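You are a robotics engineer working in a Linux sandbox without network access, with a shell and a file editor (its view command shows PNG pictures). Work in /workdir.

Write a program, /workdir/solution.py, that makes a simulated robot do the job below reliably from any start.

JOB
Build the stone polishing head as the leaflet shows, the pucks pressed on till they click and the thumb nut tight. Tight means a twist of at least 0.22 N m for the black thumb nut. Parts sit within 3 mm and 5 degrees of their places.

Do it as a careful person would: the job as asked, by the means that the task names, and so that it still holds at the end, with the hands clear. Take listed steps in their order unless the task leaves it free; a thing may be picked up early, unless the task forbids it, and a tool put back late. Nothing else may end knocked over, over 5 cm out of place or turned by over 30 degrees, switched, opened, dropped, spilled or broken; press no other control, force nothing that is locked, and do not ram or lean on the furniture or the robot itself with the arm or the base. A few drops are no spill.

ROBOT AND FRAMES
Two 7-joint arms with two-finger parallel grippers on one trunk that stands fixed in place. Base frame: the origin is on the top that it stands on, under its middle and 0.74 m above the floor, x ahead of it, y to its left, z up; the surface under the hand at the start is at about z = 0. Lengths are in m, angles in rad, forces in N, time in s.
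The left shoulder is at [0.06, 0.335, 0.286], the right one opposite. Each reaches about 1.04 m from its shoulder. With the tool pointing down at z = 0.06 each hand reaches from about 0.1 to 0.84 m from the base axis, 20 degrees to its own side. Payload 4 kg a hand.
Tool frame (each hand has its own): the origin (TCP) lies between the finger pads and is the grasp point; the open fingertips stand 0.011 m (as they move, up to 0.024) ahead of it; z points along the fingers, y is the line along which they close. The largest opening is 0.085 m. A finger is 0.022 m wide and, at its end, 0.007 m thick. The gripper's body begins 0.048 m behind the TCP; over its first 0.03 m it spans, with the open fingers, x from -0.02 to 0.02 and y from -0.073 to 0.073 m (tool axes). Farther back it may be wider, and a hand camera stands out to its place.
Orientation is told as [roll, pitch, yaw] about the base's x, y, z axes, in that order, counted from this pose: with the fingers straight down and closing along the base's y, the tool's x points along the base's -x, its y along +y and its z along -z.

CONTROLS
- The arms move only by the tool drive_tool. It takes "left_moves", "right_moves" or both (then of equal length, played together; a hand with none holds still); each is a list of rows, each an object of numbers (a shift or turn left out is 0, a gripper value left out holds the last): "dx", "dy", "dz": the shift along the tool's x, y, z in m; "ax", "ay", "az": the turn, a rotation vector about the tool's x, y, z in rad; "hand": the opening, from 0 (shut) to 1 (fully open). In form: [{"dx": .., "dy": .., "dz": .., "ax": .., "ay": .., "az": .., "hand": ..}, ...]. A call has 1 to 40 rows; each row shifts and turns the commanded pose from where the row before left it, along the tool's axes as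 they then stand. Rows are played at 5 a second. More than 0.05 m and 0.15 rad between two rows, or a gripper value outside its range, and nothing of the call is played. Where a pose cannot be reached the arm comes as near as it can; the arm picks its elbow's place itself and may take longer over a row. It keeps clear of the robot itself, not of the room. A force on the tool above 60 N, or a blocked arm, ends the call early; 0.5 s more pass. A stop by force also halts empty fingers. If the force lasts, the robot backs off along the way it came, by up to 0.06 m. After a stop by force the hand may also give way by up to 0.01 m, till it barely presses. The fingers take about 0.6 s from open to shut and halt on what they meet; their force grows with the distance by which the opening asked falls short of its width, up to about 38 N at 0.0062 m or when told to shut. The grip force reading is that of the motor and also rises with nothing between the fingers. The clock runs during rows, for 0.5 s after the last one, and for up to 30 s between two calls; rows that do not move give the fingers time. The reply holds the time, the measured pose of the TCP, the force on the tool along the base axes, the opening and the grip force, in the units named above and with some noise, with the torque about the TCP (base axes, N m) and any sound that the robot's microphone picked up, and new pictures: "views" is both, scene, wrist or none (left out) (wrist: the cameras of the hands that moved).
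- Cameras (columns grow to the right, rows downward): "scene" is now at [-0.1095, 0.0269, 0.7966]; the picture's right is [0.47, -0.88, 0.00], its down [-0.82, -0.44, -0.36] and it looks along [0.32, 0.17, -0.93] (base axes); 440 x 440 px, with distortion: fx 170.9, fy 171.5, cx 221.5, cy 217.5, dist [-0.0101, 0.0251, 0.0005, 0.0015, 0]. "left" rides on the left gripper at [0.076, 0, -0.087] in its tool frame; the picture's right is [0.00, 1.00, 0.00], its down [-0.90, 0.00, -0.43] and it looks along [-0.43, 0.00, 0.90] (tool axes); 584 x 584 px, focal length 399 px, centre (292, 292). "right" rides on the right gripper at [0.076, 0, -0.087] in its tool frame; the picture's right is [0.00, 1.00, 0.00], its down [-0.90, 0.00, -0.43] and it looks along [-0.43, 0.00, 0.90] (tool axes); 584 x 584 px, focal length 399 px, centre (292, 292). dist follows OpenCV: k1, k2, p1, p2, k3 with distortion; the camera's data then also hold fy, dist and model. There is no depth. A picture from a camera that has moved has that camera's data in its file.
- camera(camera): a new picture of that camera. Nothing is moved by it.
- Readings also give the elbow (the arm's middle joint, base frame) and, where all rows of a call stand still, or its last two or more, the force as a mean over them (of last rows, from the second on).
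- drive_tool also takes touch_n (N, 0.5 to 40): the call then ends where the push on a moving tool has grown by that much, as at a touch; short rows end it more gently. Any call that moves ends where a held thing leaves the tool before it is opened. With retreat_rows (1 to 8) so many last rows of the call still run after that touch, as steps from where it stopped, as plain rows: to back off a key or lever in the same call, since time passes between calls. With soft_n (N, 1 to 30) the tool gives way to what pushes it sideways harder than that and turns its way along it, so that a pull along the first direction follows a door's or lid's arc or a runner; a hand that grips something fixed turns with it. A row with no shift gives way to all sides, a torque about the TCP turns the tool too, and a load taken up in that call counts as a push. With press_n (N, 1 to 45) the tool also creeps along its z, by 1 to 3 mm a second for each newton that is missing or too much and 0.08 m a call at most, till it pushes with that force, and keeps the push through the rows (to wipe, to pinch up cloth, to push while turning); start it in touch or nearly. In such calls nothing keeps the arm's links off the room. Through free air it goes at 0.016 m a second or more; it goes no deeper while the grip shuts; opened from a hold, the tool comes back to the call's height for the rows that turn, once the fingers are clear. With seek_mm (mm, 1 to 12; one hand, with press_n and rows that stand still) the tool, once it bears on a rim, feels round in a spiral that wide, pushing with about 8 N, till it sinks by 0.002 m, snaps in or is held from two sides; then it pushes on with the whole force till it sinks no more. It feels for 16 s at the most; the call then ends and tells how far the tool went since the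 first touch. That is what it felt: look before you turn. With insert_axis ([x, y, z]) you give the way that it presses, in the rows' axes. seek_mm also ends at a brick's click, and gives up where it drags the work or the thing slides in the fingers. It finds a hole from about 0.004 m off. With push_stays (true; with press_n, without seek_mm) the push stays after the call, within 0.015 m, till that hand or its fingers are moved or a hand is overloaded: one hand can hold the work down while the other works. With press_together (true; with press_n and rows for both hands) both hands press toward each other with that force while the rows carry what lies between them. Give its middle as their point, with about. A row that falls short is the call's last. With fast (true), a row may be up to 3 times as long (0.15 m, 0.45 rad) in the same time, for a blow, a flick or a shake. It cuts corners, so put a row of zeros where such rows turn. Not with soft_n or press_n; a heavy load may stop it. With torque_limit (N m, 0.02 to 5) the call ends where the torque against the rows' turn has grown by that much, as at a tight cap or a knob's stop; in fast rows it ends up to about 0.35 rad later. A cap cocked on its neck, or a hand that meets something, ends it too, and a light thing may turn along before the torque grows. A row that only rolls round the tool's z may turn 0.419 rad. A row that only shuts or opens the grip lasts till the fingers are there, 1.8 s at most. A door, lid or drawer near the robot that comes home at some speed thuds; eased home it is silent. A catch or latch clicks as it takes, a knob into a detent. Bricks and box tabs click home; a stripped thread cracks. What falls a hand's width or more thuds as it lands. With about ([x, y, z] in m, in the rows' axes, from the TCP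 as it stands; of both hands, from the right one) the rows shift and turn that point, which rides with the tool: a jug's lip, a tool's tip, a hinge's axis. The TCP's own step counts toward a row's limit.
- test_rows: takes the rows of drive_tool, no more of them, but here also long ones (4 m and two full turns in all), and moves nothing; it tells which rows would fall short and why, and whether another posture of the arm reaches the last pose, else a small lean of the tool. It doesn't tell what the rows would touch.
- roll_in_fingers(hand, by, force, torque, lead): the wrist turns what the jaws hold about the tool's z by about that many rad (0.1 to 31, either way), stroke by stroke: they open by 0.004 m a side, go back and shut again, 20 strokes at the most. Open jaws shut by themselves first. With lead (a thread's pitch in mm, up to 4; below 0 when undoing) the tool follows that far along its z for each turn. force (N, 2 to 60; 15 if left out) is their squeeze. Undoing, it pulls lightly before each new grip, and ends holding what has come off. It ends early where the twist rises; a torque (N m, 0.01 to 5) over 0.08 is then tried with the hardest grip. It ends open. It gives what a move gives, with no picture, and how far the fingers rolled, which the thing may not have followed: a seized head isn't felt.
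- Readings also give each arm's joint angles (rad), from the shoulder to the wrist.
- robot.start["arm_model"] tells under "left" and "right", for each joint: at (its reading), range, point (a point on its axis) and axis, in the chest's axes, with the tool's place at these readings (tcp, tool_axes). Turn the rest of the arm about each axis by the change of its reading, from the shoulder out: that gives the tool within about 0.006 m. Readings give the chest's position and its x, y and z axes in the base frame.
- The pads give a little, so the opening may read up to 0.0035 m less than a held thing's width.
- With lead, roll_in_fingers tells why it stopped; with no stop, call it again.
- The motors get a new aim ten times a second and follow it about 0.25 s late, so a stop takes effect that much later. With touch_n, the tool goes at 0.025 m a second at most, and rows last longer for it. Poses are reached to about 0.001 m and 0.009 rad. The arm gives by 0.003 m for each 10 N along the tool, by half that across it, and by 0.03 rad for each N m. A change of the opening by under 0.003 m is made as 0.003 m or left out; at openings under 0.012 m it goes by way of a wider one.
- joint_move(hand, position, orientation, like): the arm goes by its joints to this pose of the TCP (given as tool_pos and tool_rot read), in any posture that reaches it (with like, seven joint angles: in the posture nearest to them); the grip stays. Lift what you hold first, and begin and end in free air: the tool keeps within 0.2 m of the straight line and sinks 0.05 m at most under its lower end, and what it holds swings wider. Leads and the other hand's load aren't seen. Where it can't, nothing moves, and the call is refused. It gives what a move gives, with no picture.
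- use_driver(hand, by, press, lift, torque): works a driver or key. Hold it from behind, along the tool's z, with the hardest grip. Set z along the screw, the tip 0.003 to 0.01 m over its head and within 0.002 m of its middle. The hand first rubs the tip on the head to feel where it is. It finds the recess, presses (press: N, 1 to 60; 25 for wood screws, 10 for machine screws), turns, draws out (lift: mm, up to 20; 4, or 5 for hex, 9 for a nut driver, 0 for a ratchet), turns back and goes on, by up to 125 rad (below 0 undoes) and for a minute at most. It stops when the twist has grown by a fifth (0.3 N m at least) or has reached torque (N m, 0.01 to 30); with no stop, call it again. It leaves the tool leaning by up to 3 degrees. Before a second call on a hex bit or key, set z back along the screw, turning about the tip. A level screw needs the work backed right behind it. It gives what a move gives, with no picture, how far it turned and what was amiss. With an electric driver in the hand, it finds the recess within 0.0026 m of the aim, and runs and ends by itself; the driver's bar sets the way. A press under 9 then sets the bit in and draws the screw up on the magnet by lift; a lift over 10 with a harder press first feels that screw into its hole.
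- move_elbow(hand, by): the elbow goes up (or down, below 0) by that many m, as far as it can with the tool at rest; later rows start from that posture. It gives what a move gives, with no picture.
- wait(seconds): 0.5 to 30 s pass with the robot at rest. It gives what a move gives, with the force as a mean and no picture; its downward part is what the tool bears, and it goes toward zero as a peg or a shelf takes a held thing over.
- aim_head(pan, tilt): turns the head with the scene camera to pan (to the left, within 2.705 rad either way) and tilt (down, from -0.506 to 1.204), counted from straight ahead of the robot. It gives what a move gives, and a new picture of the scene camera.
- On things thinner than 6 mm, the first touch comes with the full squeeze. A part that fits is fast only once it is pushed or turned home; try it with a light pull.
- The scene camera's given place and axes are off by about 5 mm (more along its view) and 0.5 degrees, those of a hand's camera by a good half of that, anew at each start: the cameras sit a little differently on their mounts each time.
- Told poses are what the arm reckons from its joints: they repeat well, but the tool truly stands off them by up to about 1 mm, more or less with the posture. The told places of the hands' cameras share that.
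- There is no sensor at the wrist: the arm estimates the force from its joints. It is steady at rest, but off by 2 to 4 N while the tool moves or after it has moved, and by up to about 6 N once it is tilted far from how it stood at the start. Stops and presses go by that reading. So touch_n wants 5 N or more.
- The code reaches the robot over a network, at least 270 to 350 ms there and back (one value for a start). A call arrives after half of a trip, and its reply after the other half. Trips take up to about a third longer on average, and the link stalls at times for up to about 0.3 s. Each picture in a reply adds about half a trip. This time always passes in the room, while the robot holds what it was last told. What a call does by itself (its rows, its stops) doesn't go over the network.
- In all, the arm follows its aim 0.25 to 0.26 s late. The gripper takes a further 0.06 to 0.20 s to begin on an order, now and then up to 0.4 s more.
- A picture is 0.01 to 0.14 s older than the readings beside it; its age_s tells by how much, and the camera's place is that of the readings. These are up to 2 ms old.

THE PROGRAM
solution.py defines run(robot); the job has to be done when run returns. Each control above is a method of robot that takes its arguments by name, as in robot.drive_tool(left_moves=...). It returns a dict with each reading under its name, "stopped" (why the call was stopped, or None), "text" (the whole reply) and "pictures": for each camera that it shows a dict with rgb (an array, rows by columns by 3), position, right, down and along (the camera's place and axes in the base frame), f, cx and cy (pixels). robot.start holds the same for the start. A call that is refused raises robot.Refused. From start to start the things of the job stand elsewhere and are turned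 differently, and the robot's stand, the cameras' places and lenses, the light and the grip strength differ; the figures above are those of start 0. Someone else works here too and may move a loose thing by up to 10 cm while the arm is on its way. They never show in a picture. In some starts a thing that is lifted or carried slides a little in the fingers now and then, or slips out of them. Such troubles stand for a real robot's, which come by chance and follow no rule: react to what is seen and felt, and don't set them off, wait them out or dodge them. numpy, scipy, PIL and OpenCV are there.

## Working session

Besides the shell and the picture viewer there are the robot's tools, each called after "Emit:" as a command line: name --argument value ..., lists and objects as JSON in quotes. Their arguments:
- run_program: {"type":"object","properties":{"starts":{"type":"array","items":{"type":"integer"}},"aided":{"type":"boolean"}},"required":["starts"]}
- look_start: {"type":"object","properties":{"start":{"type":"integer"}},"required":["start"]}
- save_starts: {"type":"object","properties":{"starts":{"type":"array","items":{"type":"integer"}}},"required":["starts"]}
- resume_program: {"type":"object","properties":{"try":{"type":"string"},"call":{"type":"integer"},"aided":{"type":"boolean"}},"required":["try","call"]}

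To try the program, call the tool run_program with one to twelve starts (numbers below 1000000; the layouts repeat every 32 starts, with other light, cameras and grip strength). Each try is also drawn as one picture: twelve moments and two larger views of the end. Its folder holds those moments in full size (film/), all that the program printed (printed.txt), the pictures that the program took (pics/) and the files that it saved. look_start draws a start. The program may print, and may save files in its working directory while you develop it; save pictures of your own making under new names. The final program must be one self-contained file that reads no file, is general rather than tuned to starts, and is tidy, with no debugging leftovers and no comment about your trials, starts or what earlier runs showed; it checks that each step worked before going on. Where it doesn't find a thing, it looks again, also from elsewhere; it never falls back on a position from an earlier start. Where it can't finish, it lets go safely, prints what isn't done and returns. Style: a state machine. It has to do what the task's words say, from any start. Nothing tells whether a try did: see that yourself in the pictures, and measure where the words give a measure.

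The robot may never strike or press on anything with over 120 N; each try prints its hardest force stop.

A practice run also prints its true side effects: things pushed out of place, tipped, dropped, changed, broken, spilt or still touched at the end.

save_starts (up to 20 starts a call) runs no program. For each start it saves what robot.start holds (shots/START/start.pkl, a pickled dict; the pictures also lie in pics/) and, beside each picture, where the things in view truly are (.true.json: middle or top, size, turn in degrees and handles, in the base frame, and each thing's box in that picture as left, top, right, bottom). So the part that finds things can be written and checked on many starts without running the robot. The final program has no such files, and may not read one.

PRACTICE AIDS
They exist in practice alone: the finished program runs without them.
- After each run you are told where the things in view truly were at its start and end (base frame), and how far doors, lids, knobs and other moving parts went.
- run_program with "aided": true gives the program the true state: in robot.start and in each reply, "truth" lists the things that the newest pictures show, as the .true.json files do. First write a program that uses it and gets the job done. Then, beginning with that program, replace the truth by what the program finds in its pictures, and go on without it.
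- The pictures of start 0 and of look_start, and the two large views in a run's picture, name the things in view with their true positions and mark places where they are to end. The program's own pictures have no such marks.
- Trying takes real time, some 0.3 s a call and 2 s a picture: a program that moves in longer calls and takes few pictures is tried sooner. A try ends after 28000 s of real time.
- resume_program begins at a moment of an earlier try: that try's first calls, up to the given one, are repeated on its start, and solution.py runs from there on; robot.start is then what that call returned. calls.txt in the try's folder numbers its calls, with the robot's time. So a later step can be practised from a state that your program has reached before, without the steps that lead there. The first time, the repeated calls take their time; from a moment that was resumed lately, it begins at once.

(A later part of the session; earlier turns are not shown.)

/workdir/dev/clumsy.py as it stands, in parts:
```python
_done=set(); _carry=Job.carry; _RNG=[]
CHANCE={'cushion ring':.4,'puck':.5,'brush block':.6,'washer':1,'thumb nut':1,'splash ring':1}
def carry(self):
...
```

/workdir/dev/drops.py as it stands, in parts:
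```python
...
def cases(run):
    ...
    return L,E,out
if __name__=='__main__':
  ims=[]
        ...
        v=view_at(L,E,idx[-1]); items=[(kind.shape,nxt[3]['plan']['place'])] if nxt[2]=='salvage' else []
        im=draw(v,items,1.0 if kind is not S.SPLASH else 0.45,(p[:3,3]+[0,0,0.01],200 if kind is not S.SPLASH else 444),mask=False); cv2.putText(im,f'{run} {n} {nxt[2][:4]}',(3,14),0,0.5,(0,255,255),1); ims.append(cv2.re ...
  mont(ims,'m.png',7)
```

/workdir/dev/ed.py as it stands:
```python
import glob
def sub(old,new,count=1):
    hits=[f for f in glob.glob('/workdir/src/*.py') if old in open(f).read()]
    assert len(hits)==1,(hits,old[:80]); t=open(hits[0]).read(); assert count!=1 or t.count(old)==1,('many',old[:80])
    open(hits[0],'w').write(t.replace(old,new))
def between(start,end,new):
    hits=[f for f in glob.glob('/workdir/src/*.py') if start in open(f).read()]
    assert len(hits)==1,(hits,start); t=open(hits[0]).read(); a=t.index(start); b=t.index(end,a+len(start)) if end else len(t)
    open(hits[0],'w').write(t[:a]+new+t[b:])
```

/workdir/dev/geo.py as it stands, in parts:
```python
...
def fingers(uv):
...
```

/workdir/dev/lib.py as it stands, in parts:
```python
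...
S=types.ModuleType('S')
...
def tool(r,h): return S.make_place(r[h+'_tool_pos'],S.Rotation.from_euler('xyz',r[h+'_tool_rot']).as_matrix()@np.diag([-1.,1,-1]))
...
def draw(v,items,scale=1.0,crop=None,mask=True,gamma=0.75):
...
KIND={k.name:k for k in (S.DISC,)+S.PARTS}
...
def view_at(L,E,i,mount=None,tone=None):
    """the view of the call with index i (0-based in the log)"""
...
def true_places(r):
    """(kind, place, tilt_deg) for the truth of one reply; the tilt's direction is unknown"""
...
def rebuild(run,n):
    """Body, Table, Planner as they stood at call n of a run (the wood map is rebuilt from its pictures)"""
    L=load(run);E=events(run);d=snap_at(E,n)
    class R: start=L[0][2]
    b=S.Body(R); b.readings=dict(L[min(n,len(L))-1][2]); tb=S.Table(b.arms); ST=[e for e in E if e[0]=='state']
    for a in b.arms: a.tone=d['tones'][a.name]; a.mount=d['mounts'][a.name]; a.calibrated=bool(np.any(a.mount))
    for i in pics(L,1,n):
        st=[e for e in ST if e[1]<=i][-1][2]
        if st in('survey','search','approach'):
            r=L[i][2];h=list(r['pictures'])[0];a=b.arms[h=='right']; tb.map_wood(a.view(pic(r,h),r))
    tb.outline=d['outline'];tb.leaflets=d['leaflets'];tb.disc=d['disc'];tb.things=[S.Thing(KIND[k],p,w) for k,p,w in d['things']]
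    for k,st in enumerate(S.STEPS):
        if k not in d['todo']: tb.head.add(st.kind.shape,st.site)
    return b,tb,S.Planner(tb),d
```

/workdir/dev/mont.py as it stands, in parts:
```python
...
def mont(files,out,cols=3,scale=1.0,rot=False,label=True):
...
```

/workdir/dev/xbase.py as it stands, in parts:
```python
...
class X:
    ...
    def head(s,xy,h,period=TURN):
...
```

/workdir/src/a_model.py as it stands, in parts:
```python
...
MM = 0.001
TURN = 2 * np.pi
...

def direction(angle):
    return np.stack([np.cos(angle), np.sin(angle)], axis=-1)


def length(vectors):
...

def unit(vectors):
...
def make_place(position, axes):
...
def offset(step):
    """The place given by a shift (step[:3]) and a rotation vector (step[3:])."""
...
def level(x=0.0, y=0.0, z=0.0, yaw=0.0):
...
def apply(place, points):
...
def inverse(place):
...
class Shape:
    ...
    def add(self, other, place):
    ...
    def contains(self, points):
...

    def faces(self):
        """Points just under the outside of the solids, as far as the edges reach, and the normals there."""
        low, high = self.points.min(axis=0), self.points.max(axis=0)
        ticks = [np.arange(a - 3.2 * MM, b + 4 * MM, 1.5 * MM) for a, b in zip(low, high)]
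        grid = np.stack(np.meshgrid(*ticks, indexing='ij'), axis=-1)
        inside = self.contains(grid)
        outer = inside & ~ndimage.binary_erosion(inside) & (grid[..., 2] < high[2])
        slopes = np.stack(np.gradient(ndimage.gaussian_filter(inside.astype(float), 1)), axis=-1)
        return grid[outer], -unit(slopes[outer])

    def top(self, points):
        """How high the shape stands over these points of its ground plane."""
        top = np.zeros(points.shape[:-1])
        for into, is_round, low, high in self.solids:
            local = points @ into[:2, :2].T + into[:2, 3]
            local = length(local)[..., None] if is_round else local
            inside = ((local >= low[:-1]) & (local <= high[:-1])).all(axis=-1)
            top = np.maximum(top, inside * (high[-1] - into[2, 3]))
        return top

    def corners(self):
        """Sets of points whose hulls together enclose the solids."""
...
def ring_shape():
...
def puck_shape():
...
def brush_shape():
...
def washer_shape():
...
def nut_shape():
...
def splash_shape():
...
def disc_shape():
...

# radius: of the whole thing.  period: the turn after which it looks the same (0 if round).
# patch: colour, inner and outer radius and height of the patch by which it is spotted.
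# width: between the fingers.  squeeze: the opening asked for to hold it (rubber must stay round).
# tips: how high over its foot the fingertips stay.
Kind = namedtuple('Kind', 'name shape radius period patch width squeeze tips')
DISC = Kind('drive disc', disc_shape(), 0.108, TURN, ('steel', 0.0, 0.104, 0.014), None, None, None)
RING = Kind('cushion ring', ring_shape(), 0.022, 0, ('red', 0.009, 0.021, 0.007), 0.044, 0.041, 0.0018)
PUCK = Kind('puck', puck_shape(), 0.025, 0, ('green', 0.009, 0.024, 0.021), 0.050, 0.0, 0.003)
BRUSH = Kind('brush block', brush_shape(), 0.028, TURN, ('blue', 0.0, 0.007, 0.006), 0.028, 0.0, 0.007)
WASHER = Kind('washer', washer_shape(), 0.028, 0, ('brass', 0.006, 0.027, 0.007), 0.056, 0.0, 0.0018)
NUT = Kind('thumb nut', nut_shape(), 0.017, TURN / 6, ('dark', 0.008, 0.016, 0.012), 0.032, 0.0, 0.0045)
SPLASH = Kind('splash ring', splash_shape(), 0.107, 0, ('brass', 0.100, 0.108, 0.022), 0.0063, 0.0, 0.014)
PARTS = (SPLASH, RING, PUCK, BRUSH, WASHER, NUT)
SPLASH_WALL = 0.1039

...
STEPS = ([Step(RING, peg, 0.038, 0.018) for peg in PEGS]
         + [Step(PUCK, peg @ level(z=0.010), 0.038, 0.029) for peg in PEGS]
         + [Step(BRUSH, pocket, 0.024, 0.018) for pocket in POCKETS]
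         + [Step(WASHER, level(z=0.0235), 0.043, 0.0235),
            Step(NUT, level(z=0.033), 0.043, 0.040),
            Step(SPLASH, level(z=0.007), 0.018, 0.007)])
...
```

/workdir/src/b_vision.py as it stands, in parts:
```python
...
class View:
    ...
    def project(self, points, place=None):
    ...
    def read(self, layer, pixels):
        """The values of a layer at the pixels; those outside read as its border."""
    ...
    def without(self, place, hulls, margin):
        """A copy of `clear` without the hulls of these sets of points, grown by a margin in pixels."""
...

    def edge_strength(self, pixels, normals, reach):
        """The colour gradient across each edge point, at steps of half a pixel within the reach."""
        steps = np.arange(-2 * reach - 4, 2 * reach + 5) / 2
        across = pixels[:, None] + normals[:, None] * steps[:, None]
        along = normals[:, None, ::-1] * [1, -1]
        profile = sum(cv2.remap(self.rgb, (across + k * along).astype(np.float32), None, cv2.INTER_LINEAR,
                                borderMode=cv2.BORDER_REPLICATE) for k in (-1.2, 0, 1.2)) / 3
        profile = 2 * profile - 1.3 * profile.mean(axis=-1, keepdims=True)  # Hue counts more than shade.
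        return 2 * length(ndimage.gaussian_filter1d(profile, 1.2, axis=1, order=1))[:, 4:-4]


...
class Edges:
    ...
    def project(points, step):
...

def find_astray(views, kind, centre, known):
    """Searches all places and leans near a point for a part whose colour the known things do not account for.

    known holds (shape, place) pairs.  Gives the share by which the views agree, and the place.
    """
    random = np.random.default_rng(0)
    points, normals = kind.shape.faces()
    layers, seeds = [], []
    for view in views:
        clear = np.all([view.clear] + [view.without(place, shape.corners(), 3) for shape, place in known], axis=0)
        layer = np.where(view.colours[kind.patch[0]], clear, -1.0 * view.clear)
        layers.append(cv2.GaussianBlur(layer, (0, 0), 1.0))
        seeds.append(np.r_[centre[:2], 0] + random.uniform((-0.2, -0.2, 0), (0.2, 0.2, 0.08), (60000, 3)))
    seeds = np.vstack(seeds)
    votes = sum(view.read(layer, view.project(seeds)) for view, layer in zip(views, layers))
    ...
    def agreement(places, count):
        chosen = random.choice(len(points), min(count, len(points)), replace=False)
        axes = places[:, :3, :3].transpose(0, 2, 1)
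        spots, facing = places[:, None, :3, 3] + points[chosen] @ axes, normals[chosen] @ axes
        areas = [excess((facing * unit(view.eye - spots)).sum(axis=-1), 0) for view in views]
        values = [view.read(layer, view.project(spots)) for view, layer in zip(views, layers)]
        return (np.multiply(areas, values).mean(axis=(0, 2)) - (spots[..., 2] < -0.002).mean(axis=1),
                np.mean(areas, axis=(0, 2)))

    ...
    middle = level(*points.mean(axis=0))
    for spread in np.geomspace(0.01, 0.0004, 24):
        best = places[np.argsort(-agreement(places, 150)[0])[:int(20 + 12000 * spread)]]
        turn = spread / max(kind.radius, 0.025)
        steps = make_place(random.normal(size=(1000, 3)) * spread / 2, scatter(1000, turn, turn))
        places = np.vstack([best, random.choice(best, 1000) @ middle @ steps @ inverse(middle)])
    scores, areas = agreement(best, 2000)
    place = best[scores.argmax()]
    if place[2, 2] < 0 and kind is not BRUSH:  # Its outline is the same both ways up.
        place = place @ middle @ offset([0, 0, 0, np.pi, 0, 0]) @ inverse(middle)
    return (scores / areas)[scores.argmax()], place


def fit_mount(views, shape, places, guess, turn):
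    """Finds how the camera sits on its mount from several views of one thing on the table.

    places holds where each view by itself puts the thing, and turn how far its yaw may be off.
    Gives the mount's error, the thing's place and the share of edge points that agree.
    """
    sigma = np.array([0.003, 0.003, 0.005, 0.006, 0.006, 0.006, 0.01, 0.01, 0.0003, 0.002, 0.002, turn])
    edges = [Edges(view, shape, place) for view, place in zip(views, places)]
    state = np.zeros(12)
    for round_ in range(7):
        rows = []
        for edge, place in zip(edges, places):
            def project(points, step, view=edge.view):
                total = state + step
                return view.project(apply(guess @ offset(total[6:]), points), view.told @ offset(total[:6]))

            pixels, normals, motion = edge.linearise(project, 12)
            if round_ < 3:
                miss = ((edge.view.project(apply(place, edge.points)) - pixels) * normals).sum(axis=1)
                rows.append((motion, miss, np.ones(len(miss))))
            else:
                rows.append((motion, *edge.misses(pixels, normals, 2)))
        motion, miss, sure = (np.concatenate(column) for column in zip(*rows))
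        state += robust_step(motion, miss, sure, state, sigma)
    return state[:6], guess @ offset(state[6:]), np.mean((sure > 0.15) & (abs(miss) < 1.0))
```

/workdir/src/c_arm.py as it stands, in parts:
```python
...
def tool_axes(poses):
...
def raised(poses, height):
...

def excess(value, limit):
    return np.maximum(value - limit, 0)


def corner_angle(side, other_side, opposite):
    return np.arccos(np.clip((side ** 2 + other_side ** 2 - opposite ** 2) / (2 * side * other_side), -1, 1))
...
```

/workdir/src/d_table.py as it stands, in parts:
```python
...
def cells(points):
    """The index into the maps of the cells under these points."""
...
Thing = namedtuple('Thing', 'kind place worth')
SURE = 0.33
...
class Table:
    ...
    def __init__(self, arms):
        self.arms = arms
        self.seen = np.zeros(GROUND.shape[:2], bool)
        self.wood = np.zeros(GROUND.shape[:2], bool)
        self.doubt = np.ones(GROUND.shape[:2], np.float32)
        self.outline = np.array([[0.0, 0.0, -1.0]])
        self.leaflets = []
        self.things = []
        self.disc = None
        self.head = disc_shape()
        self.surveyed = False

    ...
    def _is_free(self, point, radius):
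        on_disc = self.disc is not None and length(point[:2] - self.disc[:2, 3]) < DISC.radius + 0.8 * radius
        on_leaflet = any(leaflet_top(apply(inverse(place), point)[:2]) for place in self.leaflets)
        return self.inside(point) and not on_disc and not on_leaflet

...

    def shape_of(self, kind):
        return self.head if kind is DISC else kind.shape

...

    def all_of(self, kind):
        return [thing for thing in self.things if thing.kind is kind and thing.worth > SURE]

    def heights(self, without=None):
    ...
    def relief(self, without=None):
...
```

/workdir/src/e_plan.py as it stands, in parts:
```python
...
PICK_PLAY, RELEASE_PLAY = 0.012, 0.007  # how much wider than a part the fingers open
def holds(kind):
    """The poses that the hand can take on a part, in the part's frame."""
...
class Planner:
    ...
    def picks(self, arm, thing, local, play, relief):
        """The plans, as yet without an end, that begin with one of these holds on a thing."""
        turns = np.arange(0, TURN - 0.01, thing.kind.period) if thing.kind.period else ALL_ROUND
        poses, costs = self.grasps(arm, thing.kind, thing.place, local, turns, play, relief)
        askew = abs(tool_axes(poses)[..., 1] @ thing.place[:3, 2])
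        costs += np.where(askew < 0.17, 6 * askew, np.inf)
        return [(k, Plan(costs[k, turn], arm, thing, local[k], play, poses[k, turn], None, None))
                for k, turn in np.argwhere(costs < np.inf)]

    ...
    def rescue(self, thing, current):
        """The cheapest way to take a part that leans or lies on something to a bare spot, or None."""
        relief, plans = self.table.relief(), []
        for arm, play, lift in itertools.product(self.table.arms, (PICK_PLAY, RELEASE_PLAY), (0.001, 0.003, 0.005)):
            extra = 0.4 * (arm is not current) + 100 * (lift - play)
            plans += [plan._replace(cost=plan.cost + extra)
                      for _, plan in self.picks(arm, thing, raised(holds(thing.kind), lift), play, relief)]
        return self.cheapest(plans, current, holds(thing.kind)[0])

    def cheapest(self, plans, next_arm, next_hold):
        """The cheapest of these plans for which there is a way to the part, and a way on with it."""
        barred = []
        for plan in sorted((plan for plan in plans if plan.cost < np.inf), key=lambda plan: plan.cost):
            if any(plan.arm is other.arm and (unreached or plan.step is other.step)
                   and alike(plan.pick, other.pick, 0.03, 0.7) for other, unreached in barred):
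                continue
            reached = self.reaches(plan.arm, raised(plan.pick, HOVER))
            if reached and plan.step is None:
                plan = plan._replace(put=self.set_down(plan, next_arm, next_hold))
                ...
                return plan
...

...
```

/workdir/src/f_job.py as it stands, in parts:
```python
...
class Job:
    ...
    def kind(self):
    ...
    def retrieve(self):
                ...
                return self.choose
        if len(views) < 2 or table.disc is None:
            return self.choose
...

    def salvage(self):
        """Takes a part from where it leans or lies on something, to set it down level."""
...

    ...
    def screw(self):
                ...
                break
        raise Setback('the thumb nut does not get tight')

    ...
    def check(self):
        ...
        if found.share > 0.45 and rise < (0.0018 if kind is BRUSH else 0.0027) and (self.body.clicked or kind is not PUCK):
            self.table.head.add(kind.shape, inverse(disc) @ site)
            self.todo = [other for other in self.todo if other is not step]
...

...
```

View /workdir/dev/m.png

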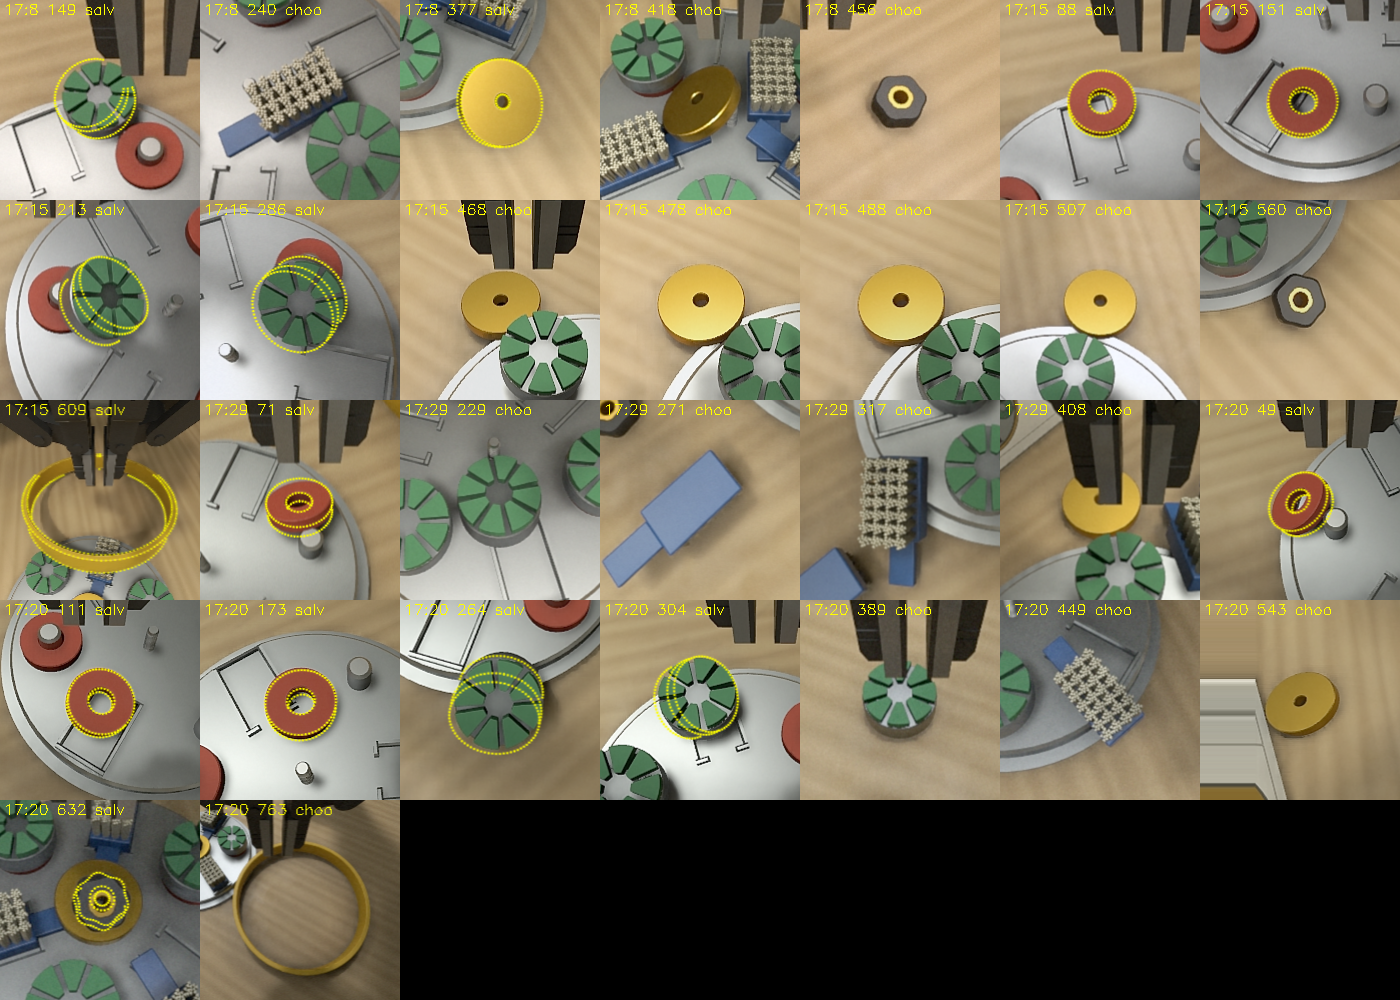

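```bash
cd /workdir/dev; cat > t_astray.py <<'EOF'
from drops import *
from multiprocessing import Pool
import time,os
def one(job):
    run,c=job; L,E,C=cases(run); n,idx,nxt,kind,d=C[c]
    views=[view_at(L,E,i) for i in idx]
    T=[(p,t) for i in idx for k,p,t in true_places(L[i][2]) if k is kind]
    sites=[d['disc']@S.STEPS[k].site for k in range(12) if k not in d['todo']]
    T=[(p,t) for p,t in T if all(S.length(p[:3,3]-s[:3,3])>0.004 for s in sites)]; T.sort(key=lambda x:S.length(x[0][:2,3]-d['disc'][:2,3])); p,t=T[0]
    known=[(S.STEPS[k].kind,d['disc']@S.STEPS[k].site) for k in range(12) if k not in d['todo']]+[(KIND[k],q) for k,q,w in nxt[3]['things'] if w>S.SURE]
    t0=time.time(); point=tool(L[n-1][2],d['arm'])[:3,3] if kind is not S.SPLASH else p[:3,3]
    share,place=S.find_astray(views,kind,point,[(k.shape,q) for k,q in known if k.patch[0]==kind.patch[0]]); dt=time.time()-t0
    H={'cushion ring':10,'puck':22,'brush block':34,'washer':9,'thumb nut':16,'splash ring':28}[kind.name]/2000
    mid=np.array([-0.0135*(kind is S.BRUSH),0,H]); err=(S.apply(place,mid)-S.apply(p,mid))*1000
    txt=f'{run} {n} {kind.name[:6]} share {share:.2f} err {err.round(1)} tilt {np.degrees(np.arccos(place[2,2])):.0f}/{t} {dt:.0f}s'
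    if os.environ.get('PLAN'):
        b,tb,P,_=rebuild(run,nxt[1]); t0=time.time(); pl=P.rescue(S.Thing(kind,place,1.0),b.arms[d['arm']=='right'])
        txt+=' NO PLAN' if pl is None else ' plan %s c%.1f play %.0f hold %s askew %.2f'%(pl.arm.name,pl.cost,pl.play*1000,pl.hold.round(3),abs(S.tool_axes(pl.pick)[:,1]@place[:3,2]))
        txt+=' %.0fs'%(time.time()-t0)
    v=views[-1]; im=draw(v,[(kind.shape,place)],1.0 if kind is not S.SPLASH else 0.45,(p[:3,3]+[0,0,0.01],200 if kind is not S.SPLASH else 444),mask=False); cv2.putText(im,f'{run} {n}',(3,14),0,0.5,(0,255,255),1)
    return txt,cv2.resize(im,(200,200))
if __name__=='__main__':
    only=os.environ.get('KIND','')
    jobs=[(run,c) for run in sys.argv[1:] for c,x in enumerate(cases(run)[2]) if len(x[1])>=3 and only in x[3].name]
    with Pool(2) as p: R=p.map(one,jobs,1)
    for t,_ in R: print(t)
    mont([i for _,i in R],'m.png',7)
EOF
cat > e1.py <<'EOF'
from ed import *
between("    def faces(self):","    def top(self, points):",'''    def faces(self, bottom, top):
        """Points on the outside of the solids between two heights, and the normals there."""
        ticks = [np.arange(low - 3.2 * MM, high + 4 * MM, MM) for low, high in zip(self.points.min(0), self.points.max(0))]
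        grid = np.stack(np.meshgrid(*ticks, indexing='ij'), axis=-1)
        inside = self.contains(grid)
        outer = inside & ~ndimage.binary_erosion(inside) & (grid[..., 2] > bottom) & (grid[..., 2] < top)
        normals = -unit(np.stack(np.gradient(ndimage.gaussian_filter(inside.astype(float), 1)), axis=-1)[outer])
        return grid[outer] + 0.8 * MM * normals, normals

''')
sub("points, normals = kind.shape.faces()","points, normals = kind.shape.faces(*{PUCK.name: (0.017, 0.022), BRUSH.name: (0, 0.014)}.get(kind.name, (0, 1)))")
sub("- (spots[..., 2] < -0.002).mean(axis=1),","- (spots[..., 2] < -0.002).mean(axis=1)\n                - 0.04 * (1 - abs(places[:, 2, 2])),")
sub("    if place[2, 2] < 0 and kind is not BRUSH:","    if place[2, 2] < 0 and kind not in (PUCK, BRUSH):")
sub("DISC.radius + 0.8 * radius","DISC.radius + radius")
EOF
python3 e1.py; python3 t_astray.py 17:8 17:15 17:29 17:20
```

```text
17:8 149 puck share 0.52 err [-0.2  0.2 -2. ] tilt 5/0 2s
17:8 240 brush  share -0.00 err [199.7 -57.3  87.9] tilt 0/4 2s
17:8 377 washer share 0.85 err [-0.7  2.2 -8.9] tilt 8/25 2s
17:8 418 washer share 0.81 err [-1.8  1.7 -4.6] tilt 29/34 2s
17:15 88 cushio share 0.83 err [-0.3  0.2 -0.8] tilt 1/0 2s
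17:15 151 cushio share 0.75 err [-0.5  0.6 -1.6] tilt 6/12 2s
17:15 213 puck share 0.82 err [-0.2  1.6 -3.7] tilt 25/30 2s
17:15 286 puck share 0.73 err [ 0.3  0.4 -3.7] tilt 30/31 2s
17:15 560 thumb  share 0.50 err [ 67.2 137.5   7.9] tilt 5/14 2s
17:15 609 splash share 0.56 err [-0.5  1.3 -0.4] tilt 16/15 2s
17:29 71 cushio share 0.88 err [ 0.5 -1.1 -2.5] tilt 23/29 2s
17:29 229 puck share 0.67 err [-1.   1.4 -4.1] tilt 2/9 2s
17:29 271 brush  share 0.60 err [-1.  -7.  -8.4] tilt 173/180 2s
17:29 317 brush  share 0.53 err [ 13.  -83.8 -24.6] tilt 172/22 2s
17:20 49 cushio share 0.90 err [-0.5 -0.6 -1.4] tilt 32/37 2s
17:20 111 cushio share 0.88 err [-0.6  0.1 -2.3] tilt 2/11 2s
17:20 173 cushio share 0.78 err [-0.  -0.2 -0.3] tilt 8/10 2s
17:20 264 puck share 0.74 err [-0.2 -0.7 -2.2] tilt 29/29 2s
17:20 304 puck share 0.47 err [-0.9 -1.2 -1.5] tilt 1/0 2s
17:20 449 brush  share 0.69 err [-2.5  1.  -1.1] tilt 18/13 2s
17:20 632 thumb  share 0.50 err [ 0.6  0.3 -0.6] tilt 24/36 2s
```

```bash
cd /workdir/dev; cat > t1.py <<'EOF'
from drops import *
ims=[]
for run,n0 in (('17:15',560),('17:20',632)):
    L,E,C=cases(run); n,idx,nxt,kind,d=[c for c in C if c[0]==n0][0]
    for i in idx:
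        v=view_at(L,E,i); im=v.rgb[...,::-1].astype('u1').copy(); m=im.copy(); m[v.colours['dark']&v.clear]=(0,0,255); m[v.colours['brass']&v.clear]=(255,0,0)
        ims.append(cv2.resize(cv2.addWeighted(im,.5,m,.5,0)[::-1,::-1],(380,380),interpolation=cv2.INTER_AREA))
mont(ims,'m.png',4)
EOF
python3 t1.py
```

```text
(no output)
```

View /workdir/dev/m.png

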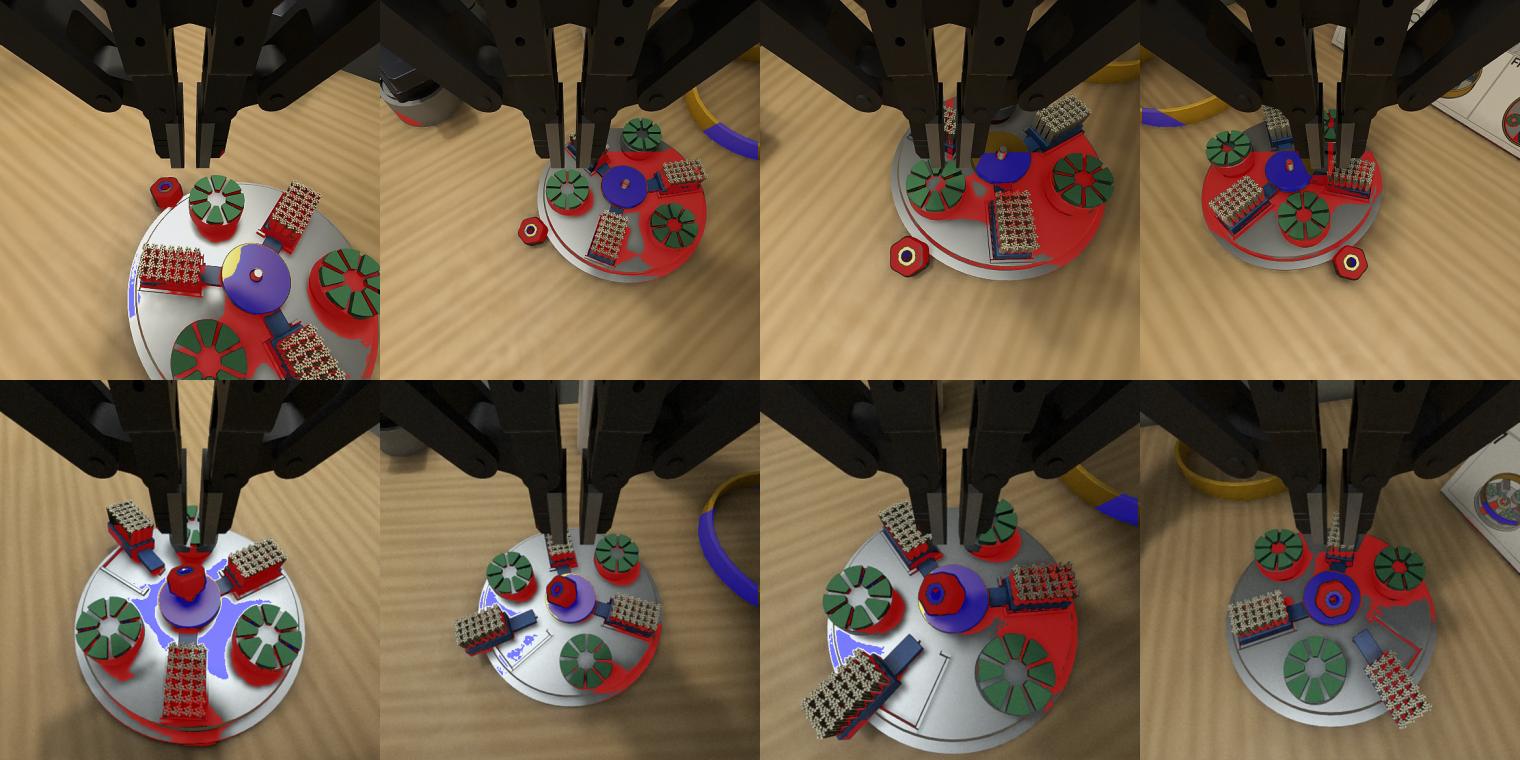

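```bash
cd /workdir/dev; cat > e1.py <<'EOF'
from ed import *
sub("return grid[outer] + 0.8 * MM * normals, normals","return grid[outer] + 0.5 * MM * normals, normals")
between("def find_astray(views, kind, centre, known):","def fit_mount(",'''def find_astray(views, kind, centre, known, floor):
    """Searches all places and leans near a point for a part whose colour the known things do not account for.

    floor gives the height of what is known to stand under any points.  Gives the share of the
    part that shows its colour, and its place.
    """
    random = np.random.default_rng(0)
    points, normals = kind.shape.faces(*kind.band)
    middle = level(*points.mean(axis=0))
    layers = [view.contrast(kind.patch[0], [thing for thing in known if thing.kind.patch[0] == kind.patch[0]])
              for view in views]

    def agreement(places, count, strictness):
        """The area in the pictures that speaks for each place, and the whole area that the part covers."""
        chosen = random.choice(len(points), count)
        axes = places[:, :3, :3].transpose(0, 2, 1)
        spots, facing = places[:, None, :3, 3] + points[chosen] @ axes, normals[chosen] @ axes
        areas = np.array([excess((facing * (view.eye - spots)).sum(axis=-1), 0) / length(view.eye - spots) ** 3
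                          for view in views])
        values = np.array([view.read(layer, view.project(spots)) for view, layer in zip(views, layers)])
        values = np.maximum(values, -strictness) - 2 * (spots[..., 2] < floor(spots) - 0.002)
        return (areas * values).mean(axis=(0, 2)), areas.mean(axis=(0, 2))

    def scatter(count, lean, yaw):
        leans = Rotation.from_rotvec(random.normal(size=(count, 3)) * (lean, lean, 0))
        return (leans * Rotation.from_rotvec(random.normal(size=(count, 3)) * (0, 0, yaw))).as_matrix()

    seeds = np.r_[centre[:2], 0] + random.uniform((-0.2, -0.2, 0), (0.2, 0.2, 0.08), (300000, 3))
    seeds = seeds[seeds[:, 2] > floor(seeds)]
    seeds = seeds[np.argsort(-sum(view.read(layer, view.project(seeds)) for view, layer in zip(views, layers)))[:200]]
    axes = scatter(8000, 0.6, 9)
    places = make_place(random.choice(seeds, 8000) - (axes @ random.choice(points, 8000)[..., None])[..., 0], axes)
    for spread, strictness in zip(np.geomspace(0.01, 0.0004, 30), np.linspace(0.1, 1.5, 30)):
        best = places[np.argsort(-agreement(places, 300, strictness)[0])[:int(20 + 12000 * spread)]]
        turn = spread / max(kind.radius, 0.025)
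        steps = make_place(random.normal(size=(700, 3)) * spread / 2, scatter(700, turn, turn))
        places = np.vstack([best, random.choice(best, 700) @ middle @ steps @ inverse(middle)])
    scores, areas = agreement(best, 3000, 1)
    place = best[scores.argmax()]
    if place[2, 2] < 0 and kind not in (PUCK, BRUSH):  # The others look the same both ways up.
        place = place @ middle @ offset([0, 0, 0, np.pi, 0, 0]) @ inverse(middle)
    return (scores / areas)[scores.argmax()], place


''')
sub('''    def edge_strength(self, pixels, normals, reach):''','''    def contrast(self, colour, known):
        """A layer that is up to 1 where a colour stands out, -1 where it is not, and 0 on the known things."""
        clear = np.all([self.clear] + [self.without(thing.place, thing.kind.shape.corners(), 3) for thing in known], 0)
        shown = 1.0 * (self.colours[colour] & clear)
        common = excess(cv2.GaussianBlur(shown, (0, 0), 40), 0.3) / 0.7
        return cv2.GaussianBlur(np.where(self.colours[colour], shown - common, -1.0 * self.clear), (0, 0), 1.0)

    def edge_strength(self, pixels, normals, reach):''')
sub("def excess(value, limit):\n    return np.maximum(value - limit, 0)\n\n\n","")
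sub("def direction(angle):","def excess(value, limit):\n    return np.maximum(value - limit, 0)\n\n\ndef direction(angle):")
between("# radius: of the whole thing.","PARTS = (SPLASH",'''# radius: of the whole thing.  period: the turn after which it looks the same (0 if round).
# patch: colour, inner and outer radius and height of the patch by which it is spotted.
# band: the heights between which it has that colour.  width: between the fingers.
# squeeze: the opening asked for to hold it (rubber must stay round).  tips: how high over its
# foot the fingertips stay.
Kind = namedtuple('Kind', 'name shape radius period patch band width squeeze tips')
DISC = Kind('drive disc', disc_shape(), 0.108, TURN, ('steel', 0.0, 0.104, 0.014), None, None, None, None)
RING = Kind('cushion ring', ring_shape(), 0.022, 0, ('red', 0.009, 0.021, 0.007), (0, 0.01), 0.044, 0.041, 0.0018)
PUCK = Kind('puck', puck_shape(), 0.025, 0, ('green', 0.009, 0.024, 0.021), (0.017, 0.022), 0.05, 0, 0.003)
BRUSH = Kind('brush block', brush_shape(), 0.028, TURN, ('blue', 0.0, 0.007, 0.006), (0, 0.014), 0.028, 0, 0.007)
WASHER = Kind('washer', washer_shape(), 0.028, 0, ('brass', 0.006, 0.027, 0.007), (0, 0.009), 0.056, 0, 0.0018)
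NUT = Kind('thumb nut', nut_shape(), 0.017, TURN / 6, ('dark', 0.008, 0.016, 0.012), (0, 0.016), 0.032, 0, 0.0045)
SPLASH = Kind('splash ring', splash_shape(), 0.107, 0, ('brass', 0.1, 0.108, 0.022), (0, 0.028), 0.0063, 0, 0.014)
''')
sub("        self.head = disc_shape()\n","        self.head = disc_shape()  # with the parts that are on it\n        self.mounted = []\n")
sub('''    def shape_of(self, kind):''','''    def astray(self, views, kind, centre):
        """A part of this kind that the views show leaning or lying on something near a point, or None."""
        known = [Thing(step.kind, self.disc @ step.site, 1.0) for step in self.mounted] + self.all_of(*PARTS)
        floor = ndimage.minimum_filter(self.heights(), 3)
        share, place = find_astray(views, kind, centre, known, lambda points: floor[cells(points)])
        print('   astray', kind.name, round(share, 2), place[:3, 3].round(3), round(np.degrees(np.arccos(place[2, 2]))))  # DEBUG
        return Thing(kind, place, 1.0) if share > 0.2 else None

    def mount(self, step, place):
        self.head.add(step.kind.shape, place)
        self.mounted.append(step)

    def shape_of(self, kind):''')
sub('''    def all_of(self, kind):
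        return [thing for thing in self.things if thing.kind is kind and thing.worth > SURE]''','''    def all_of(self, *kinds):
        return [thing for thing in self.things if thing.kind in kinds and thing.worth > SURE]''')
between("        if len(views) < 2 or table.disc is None:","    def salvage(self):",'''        thing = table.astray(views, kind, point) if len(views) > 1 and table.disc is not None else None
        self.plan = thing and self.planner.rescue(thing, self.arm)
        return self.choose if self.plan is None else self.salvage

''')
sub("self.table.head.add(kind.shape, inverse(disc) @ site)","self.table.mount(step, inverse(disc) @ site)")
EOF
python3 e1.py; sed -i 's/tb.head.add(st.kind.shape,st.site)$/tb.mount(st,st.site)/' lib.py; python3 - <<'EOF'
t=open('t_astray.py').read()
a=t.index("    known=[");b=t.index("    H={")
t=t[:a]+'''    b,tb,P,_=rebuild(run,nxt[1]); tb.things=[x for x in tb.things]
    t0=time.time(); point=tool(L[n-1][2],d['arm'])[:3,3] if kind is not S.SPLASH else p[:3,3]
    got=[]; of=S.find_astray
    S.find_astray=lambda *a: got.append(of(*a)) or got[-1]; S.print=lambda *a: None
    tb.astray(views,kind,point); S.find_astray=of; share,place=got[0]; dt=time.time()-t0
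'''+t[b:]
t=t.replace("b,tb,P,_=rebuild(run,nxt[1]); t0=time.time(); pl=","t0=time.time(); pl=")
open('t_astray.py','w').write(t)
EOF
python3 t_astray.py 17:8 17:15 17:29 17:20
```

```text
17:8 149 puck share 0.55 err [ 0.7  0.8 -0.2] tilt 5/0 4s
17:8 240 brush  share 0.36 err [-1.  -0.4  2.6] tilt 5/4 4s
17:8 377 washer share 0.84 err [ 0.9 -0.5  1.5] tilt 27/25 4s
17:8 418 washer share 0.76 err [ 0.4  1.5 -0.4] tilt 32/34 4s
17:15 88 cushio share 0.83 err [0.6 1.1 2.2] tilt 6/0 4s
17:15 151 cushio share 0.77 err [-0.   1.6  0.7] tilt 12/12 4s
17:15 213 puck share 0.82 err [-0.5  1.7 -0.4] tilt 29/30 4s
17:15 286 puck share 0.76 err [ 0.7  1.4 -0.7] tilt 29/31 4s
17:15 560 thumb  share 0.25 err [30.4 35.5 69. ] tilt 69/14 4s
17:15 609 splash share 0.61 err [-0.7  0.3  0.3] tilt 15/15 4s
17:29 71 cushio share 0.92 err [ 0.6 -0.7 -0.4] tilt 25/29 4s
17:29 229 puck share 0.69 err [-0.   0.3  0.2] tilt 9/9 4s
17:29 271 brush  share 0.62 err [-3.8 -1.   2.8] tilt 159/180 4s
17:29 317 brush  share 0.56 err [  8.7 -71.4 -10.7] tilt 160/22 4s
17:20 49 cushio share 0.93 err [-0.3  0.2  0.2] tilt 30/37 4s
17:20 111 cushio share 0.91 err [-0.5  0.4 -0.5] tilt 4/11 4s
17:20 173 cushio share 0.82 err [0.1 0.3 1. ] tilt 9/10 4s
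17:20 264 puck share 0.77 err [-0.6  0.4 -0.4] tilt 27/29 4s
17:20 304 puck share 0.50 err [-1.3 -0.6 -0.5] tilt 3/0 4s
17:20 449 brush  share 0.68 err [-1.3  0.1  2.6] tilt 18/13 4s
17:20 632 thumb  share 0.51 err [-0.   0.1 -0.2] tilt 6/36 4s
```

```bash
cd /workdir/dev; cat > e1.py <<'EOF'
from ed import *
sub('''for view, layer in zip(views, layers)))[:200]]
    axes = scatter(8000, 0.6, 9)
    places = make_place(random.choice(seeds, 8000) - (axes @ random.choice(points, 8000)[..., None])[..., 0], axes)
''','''for view, layer in zip(views, layers)))]
    seeds, axes = seeds[np.geomspace(20, 4000, 8000).astype(int) - 20], scatter(8000, 0.6, 9)
    places = make_place(seeds - (axes @ random.choice(points, 8000)[..., None])[..., 0], axes)
''')
EOF
python3 e1.py;  python3 t_astray.py 17:8 17:15 17:29 17:20 | grep -E "thumb|brush|splash"; cat > t1.py <<'EOF'
from drops import *
L,E,C=cases('17:15'); n,idx,nxt,kind,d=[c for c in C if c[0]==560][0]
b,tb,P,_=rebuild('17:15',nxt[1]); ims=[]
for i in idx:
    v=view_at(L,E,i); l=v.contrast('dark',[]); ims.append(cv2.resize(cv2.cvtColor(((l+1)*127).astype('u1'),cv2.COLOR_GRAY2BGR)[::-1,::-1],(380,380),interpolation=cv2.INTER_AREA))
mont(ims,'m.png',4); print([(t.kind.name,t.place[:3,3],t.worth) for t in tb.things])
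EOF
python3 t1.py
```

```text
17:8 240 brush  share 0.36 err [-0.4 -0.3  2.4] tilt 6/4 4s
17:15 560 thumb  share 0.24 err [27.5 41.1 58.6] tilt 70/14 4s
17:15 609 splash share 0.61 err [-0.6  0.6  0.1] tilt 15/15 4s
17:29 271 brush  share 0.61 err [-4.  -0.4  3. ] tilt 157/180 4s
17:29 317 brush  share 0.57 err [  8.5 -71.5 -11. ] tilt 158/22 4s
17:20 449 brush  share 0.70 err [-1.8  0.2  2. ] tilt 19/13 4s
17:20 632 thumb  share 0.55 err [-0.1  0.1 -0.7] tilt 4/36 4s
[('puck', array([ 0.2155, -0.5047,  0.    ]), np.float64(0.10414702954629045)), ('brush block', array([ 0.3475, -0.6537,  0.    ]), np.float64(0.07512166986845212)), ('puck', array([ 0.2189, -0.4552,  0.    ]), np.float64(0.1439074434988193)), ('splash ring', array([0.3294, 0.3966, 0.    ]), np.float64(0.6455753302334304)), ('thumb nut', array([0.2781, 0.0027, 0.    ]), np.float64(0.2881266712629379))]
```

View /workdir/dev/m.png

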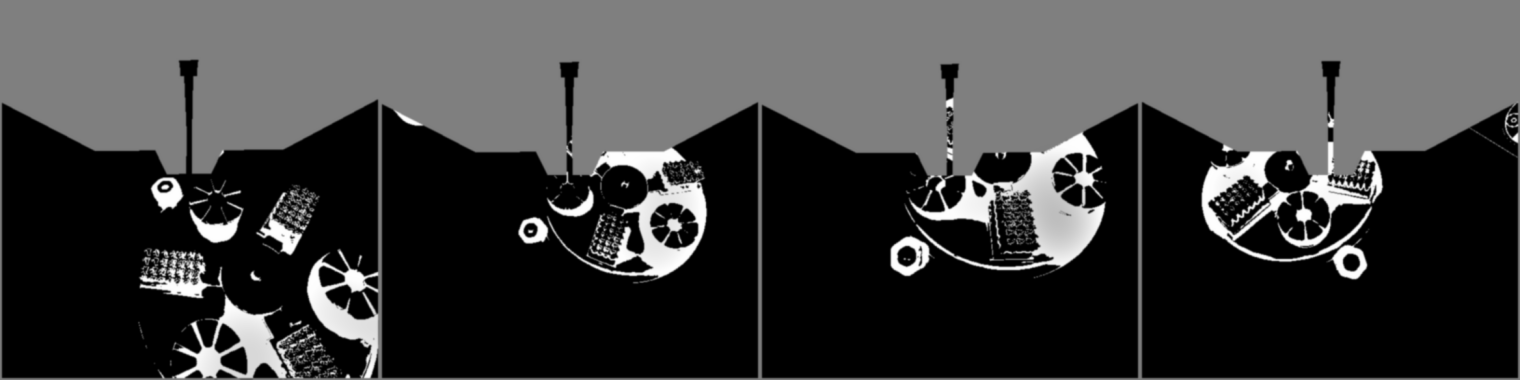

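```bash
cd /workdir/dev; cat > e1.py <<'EOF'
from ed import *
sub('''    def faces(self, bottom, top):
        """Points on the outside of the solids between two heights, and the normals there."""''','''    def faces(self, inner, bottom, top):
        """Points on the outside of the solids beyond a radius and between two heights, and the normals there."""''')
sub("        outer = inside & ~ndimage.binary_erosion(inside) & (grid[..., 2] > bottom) & (grid[..., 2] < top)\n",
"        wanted = (length(grid[..., :2]) > inner) & (grid[..., 2] > bottom) & (grid[..., 2] < top)\n        outer = inside & ~ndimage.binary_erosion(inside) & wanted\n")
sub("kind.shape.faces(*kind.band)","kind.shape.faces(kind.patch[1], *kind.band)")
sub('''        costs += np.where(askew < 0.17, 6 * askew, np.inf)
''','''        costs += np.where(askew < 0.62, 4 * askew + 15 * excess(askew, 0.17), np.inf)
''')
between("        relief, plans = self.table.relief(), []\n        for arm, play, lift in","    def cheapest(",'''        kind, relief, plans = thing.kind, self.table.relief(), []
        headroom = kind.shape.top(kind.shape.points[:, :2]).max() - kind.tips
        for arm, play, share in itertools.product(self.table.arms, (PICK_PLAY, RELEASE_PLAY, 0.004), (0.1, 0.35, 0.6)):
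            extra = 0.4 * (arm is not current) + share - 150 * play
            plans += [plan._replace(cost=plan.cost + extra)
                      for _, plan in self.picks(arm, thing, raised(holds(kind), share * headroom), play, relief)]
        return self.cheapest(plans, current, holds(kind)[0])

''')
EOF
python3 e1.py;  PLAN=1 python3 t_astray.py 17:8 17:15 17:29 17:20
```

```text
17:8 149 puck share 0.58 err [ 0.7  0.5 -1.7] tilt 6/0 4s plan right c-1.6 play 12 hold [0.    0.    0.027 0.    0.1  ] askew 0.01 1s
17:8 240 brush  share 0.36 err [-0.4 -0.3  2.4] tilt 6/4 4s NO PLAN 0s
17:8 377 washer share 0.84 err [ 0.9 -0.2  1.2] tilt 28/25 4s plan left c-1.6 play 12 hold [-0.003  0.     0.025  0.    -0.44 ] askew 0.00 1s
17:8 418 washer share 0.75 err [-0.   1.  -0.5] tilt 31/34 4s plan left c5.5 play 12 hold [ 0.     0.     0.026  0.    -0.2  ] askew 0.44 1s
17:15 88 cushio share 0.84 err [0.5 1.3 2. ] tilt 5/0 4s plan right c-1.7 play 12 hold [-0.     0.     0.026  0.    -0.1  ] askew 0.00 1s
17:15 151 cushio share 0.78 err [0.1 1.3 0.1] tilt 10/12 4s plan right c-1.6 play 12 hold [-0.     0.     0.027  0.    -0.2  ] askew 0.01 1s
17:15 213 puck share 0.84 err [-0.5  1.1  0. ] tilt 31/30 4s plan right c-1.6 play 12 hold [-0.004  0.     0.029  0.    -0.51 ] askew 0.03 1s
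17:15 286 puck share 0.78 err [ 0.3  1.  -1.5] tilt 31/31 4s plan right c-1.4 play 12 hold [0.006 0.    0.029 0.    0.58 ] askew 0.03 1s
17:15 560 thumb  share 0.84 err [-0.5  1.5  1.2] tilt 19/14 4s plan left c-1.2 play 12 hold [-0.001  0.     0.034  0.    -0.29 ] askew 0.05 1s
17:15 609 splash share 0.61 err [-0.6  0.6  0.1] tilt 15/15 4s plan left c-1.6 play 12 hold [ 0.104 -0.001  0.042  1.571 -0.2  ] askew 0.00 2s
17:29 71 cushio share 0.93 err [ 0.9 -0.6  0.4] tilt 26/29 4s plan right c-1.5 play 12 hold [0.003 0.    0.027 0.    0.44 ] askew 0.01 1s
17:29 229 puck share 0.72 err [ 0.3  0.4 -0.7] tilt 7/9 4s plan left c-1.0 play 12 hold [0.    0.    0.026 0.    0.   ] askew 0.11 1s
17:29 271 brush  share 0.61 err [-4.  -0.4  3. ] tilt 157/180 4s NO PLAN 0s
17:29 317 brush  share 0.57 err [  8.5 -71.5 -11. ] tilt 158/22 4s NO PLAN 0s
17:20 49 cushio share 0.95 err [-0.6  0.1  0.9] tilt 32/37 4s plan right c-1.7 play 12 hold [0.006 0.    0.027 0.    0.58 ] askew 0.01 1s
17:20 111 cushio share 0.93 err [ 0.2  0.3 -0.5] tilt 13/11 4s plan right c-1.6 play 12 hold [-0.     0.     0.027  0.    -0.2  ] askew 0.02 1s
17:20 173 cushio share 0.82 err [-0.   0.2  1. ] tilt 6/10 4s plan right c-1.5 play 12 hold [-0.     0.     0.026  0.    -0.1  ] askew 0.05 1s
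17:20 264 puck share 0.79 err [-0.5  0.4 -0.9] tilt 29/29 4s plan right c-1.4 play 12 hold [-0.003  0.     0.029  0.    -0.44 ] askew 0.04 1s
17:20 304 puck share 0.53 err [-0.8 -0.1 -0.8] tilt 4/0 4s plan right c-1.6 play 12 hold [0.    0.    0.027 0.    0.1  ] askew 0.02 1s
17:20 449 brush  share 0.70 err [-1.8  0.2  2. ] tilt 19/13 4s plan left c1.8 play 12 hold [-0.     0.     0.033  0.    -0.1  ] askew 0.31 1s
17:20 632 thumb  share 0.88 err [-0.2 -0.8  1.1] tilt 35/36 4s plan left c-1.2 play 12 hold [-0.009  0.     0.034  0.    -0.66 ] askew 0.03 1s
```

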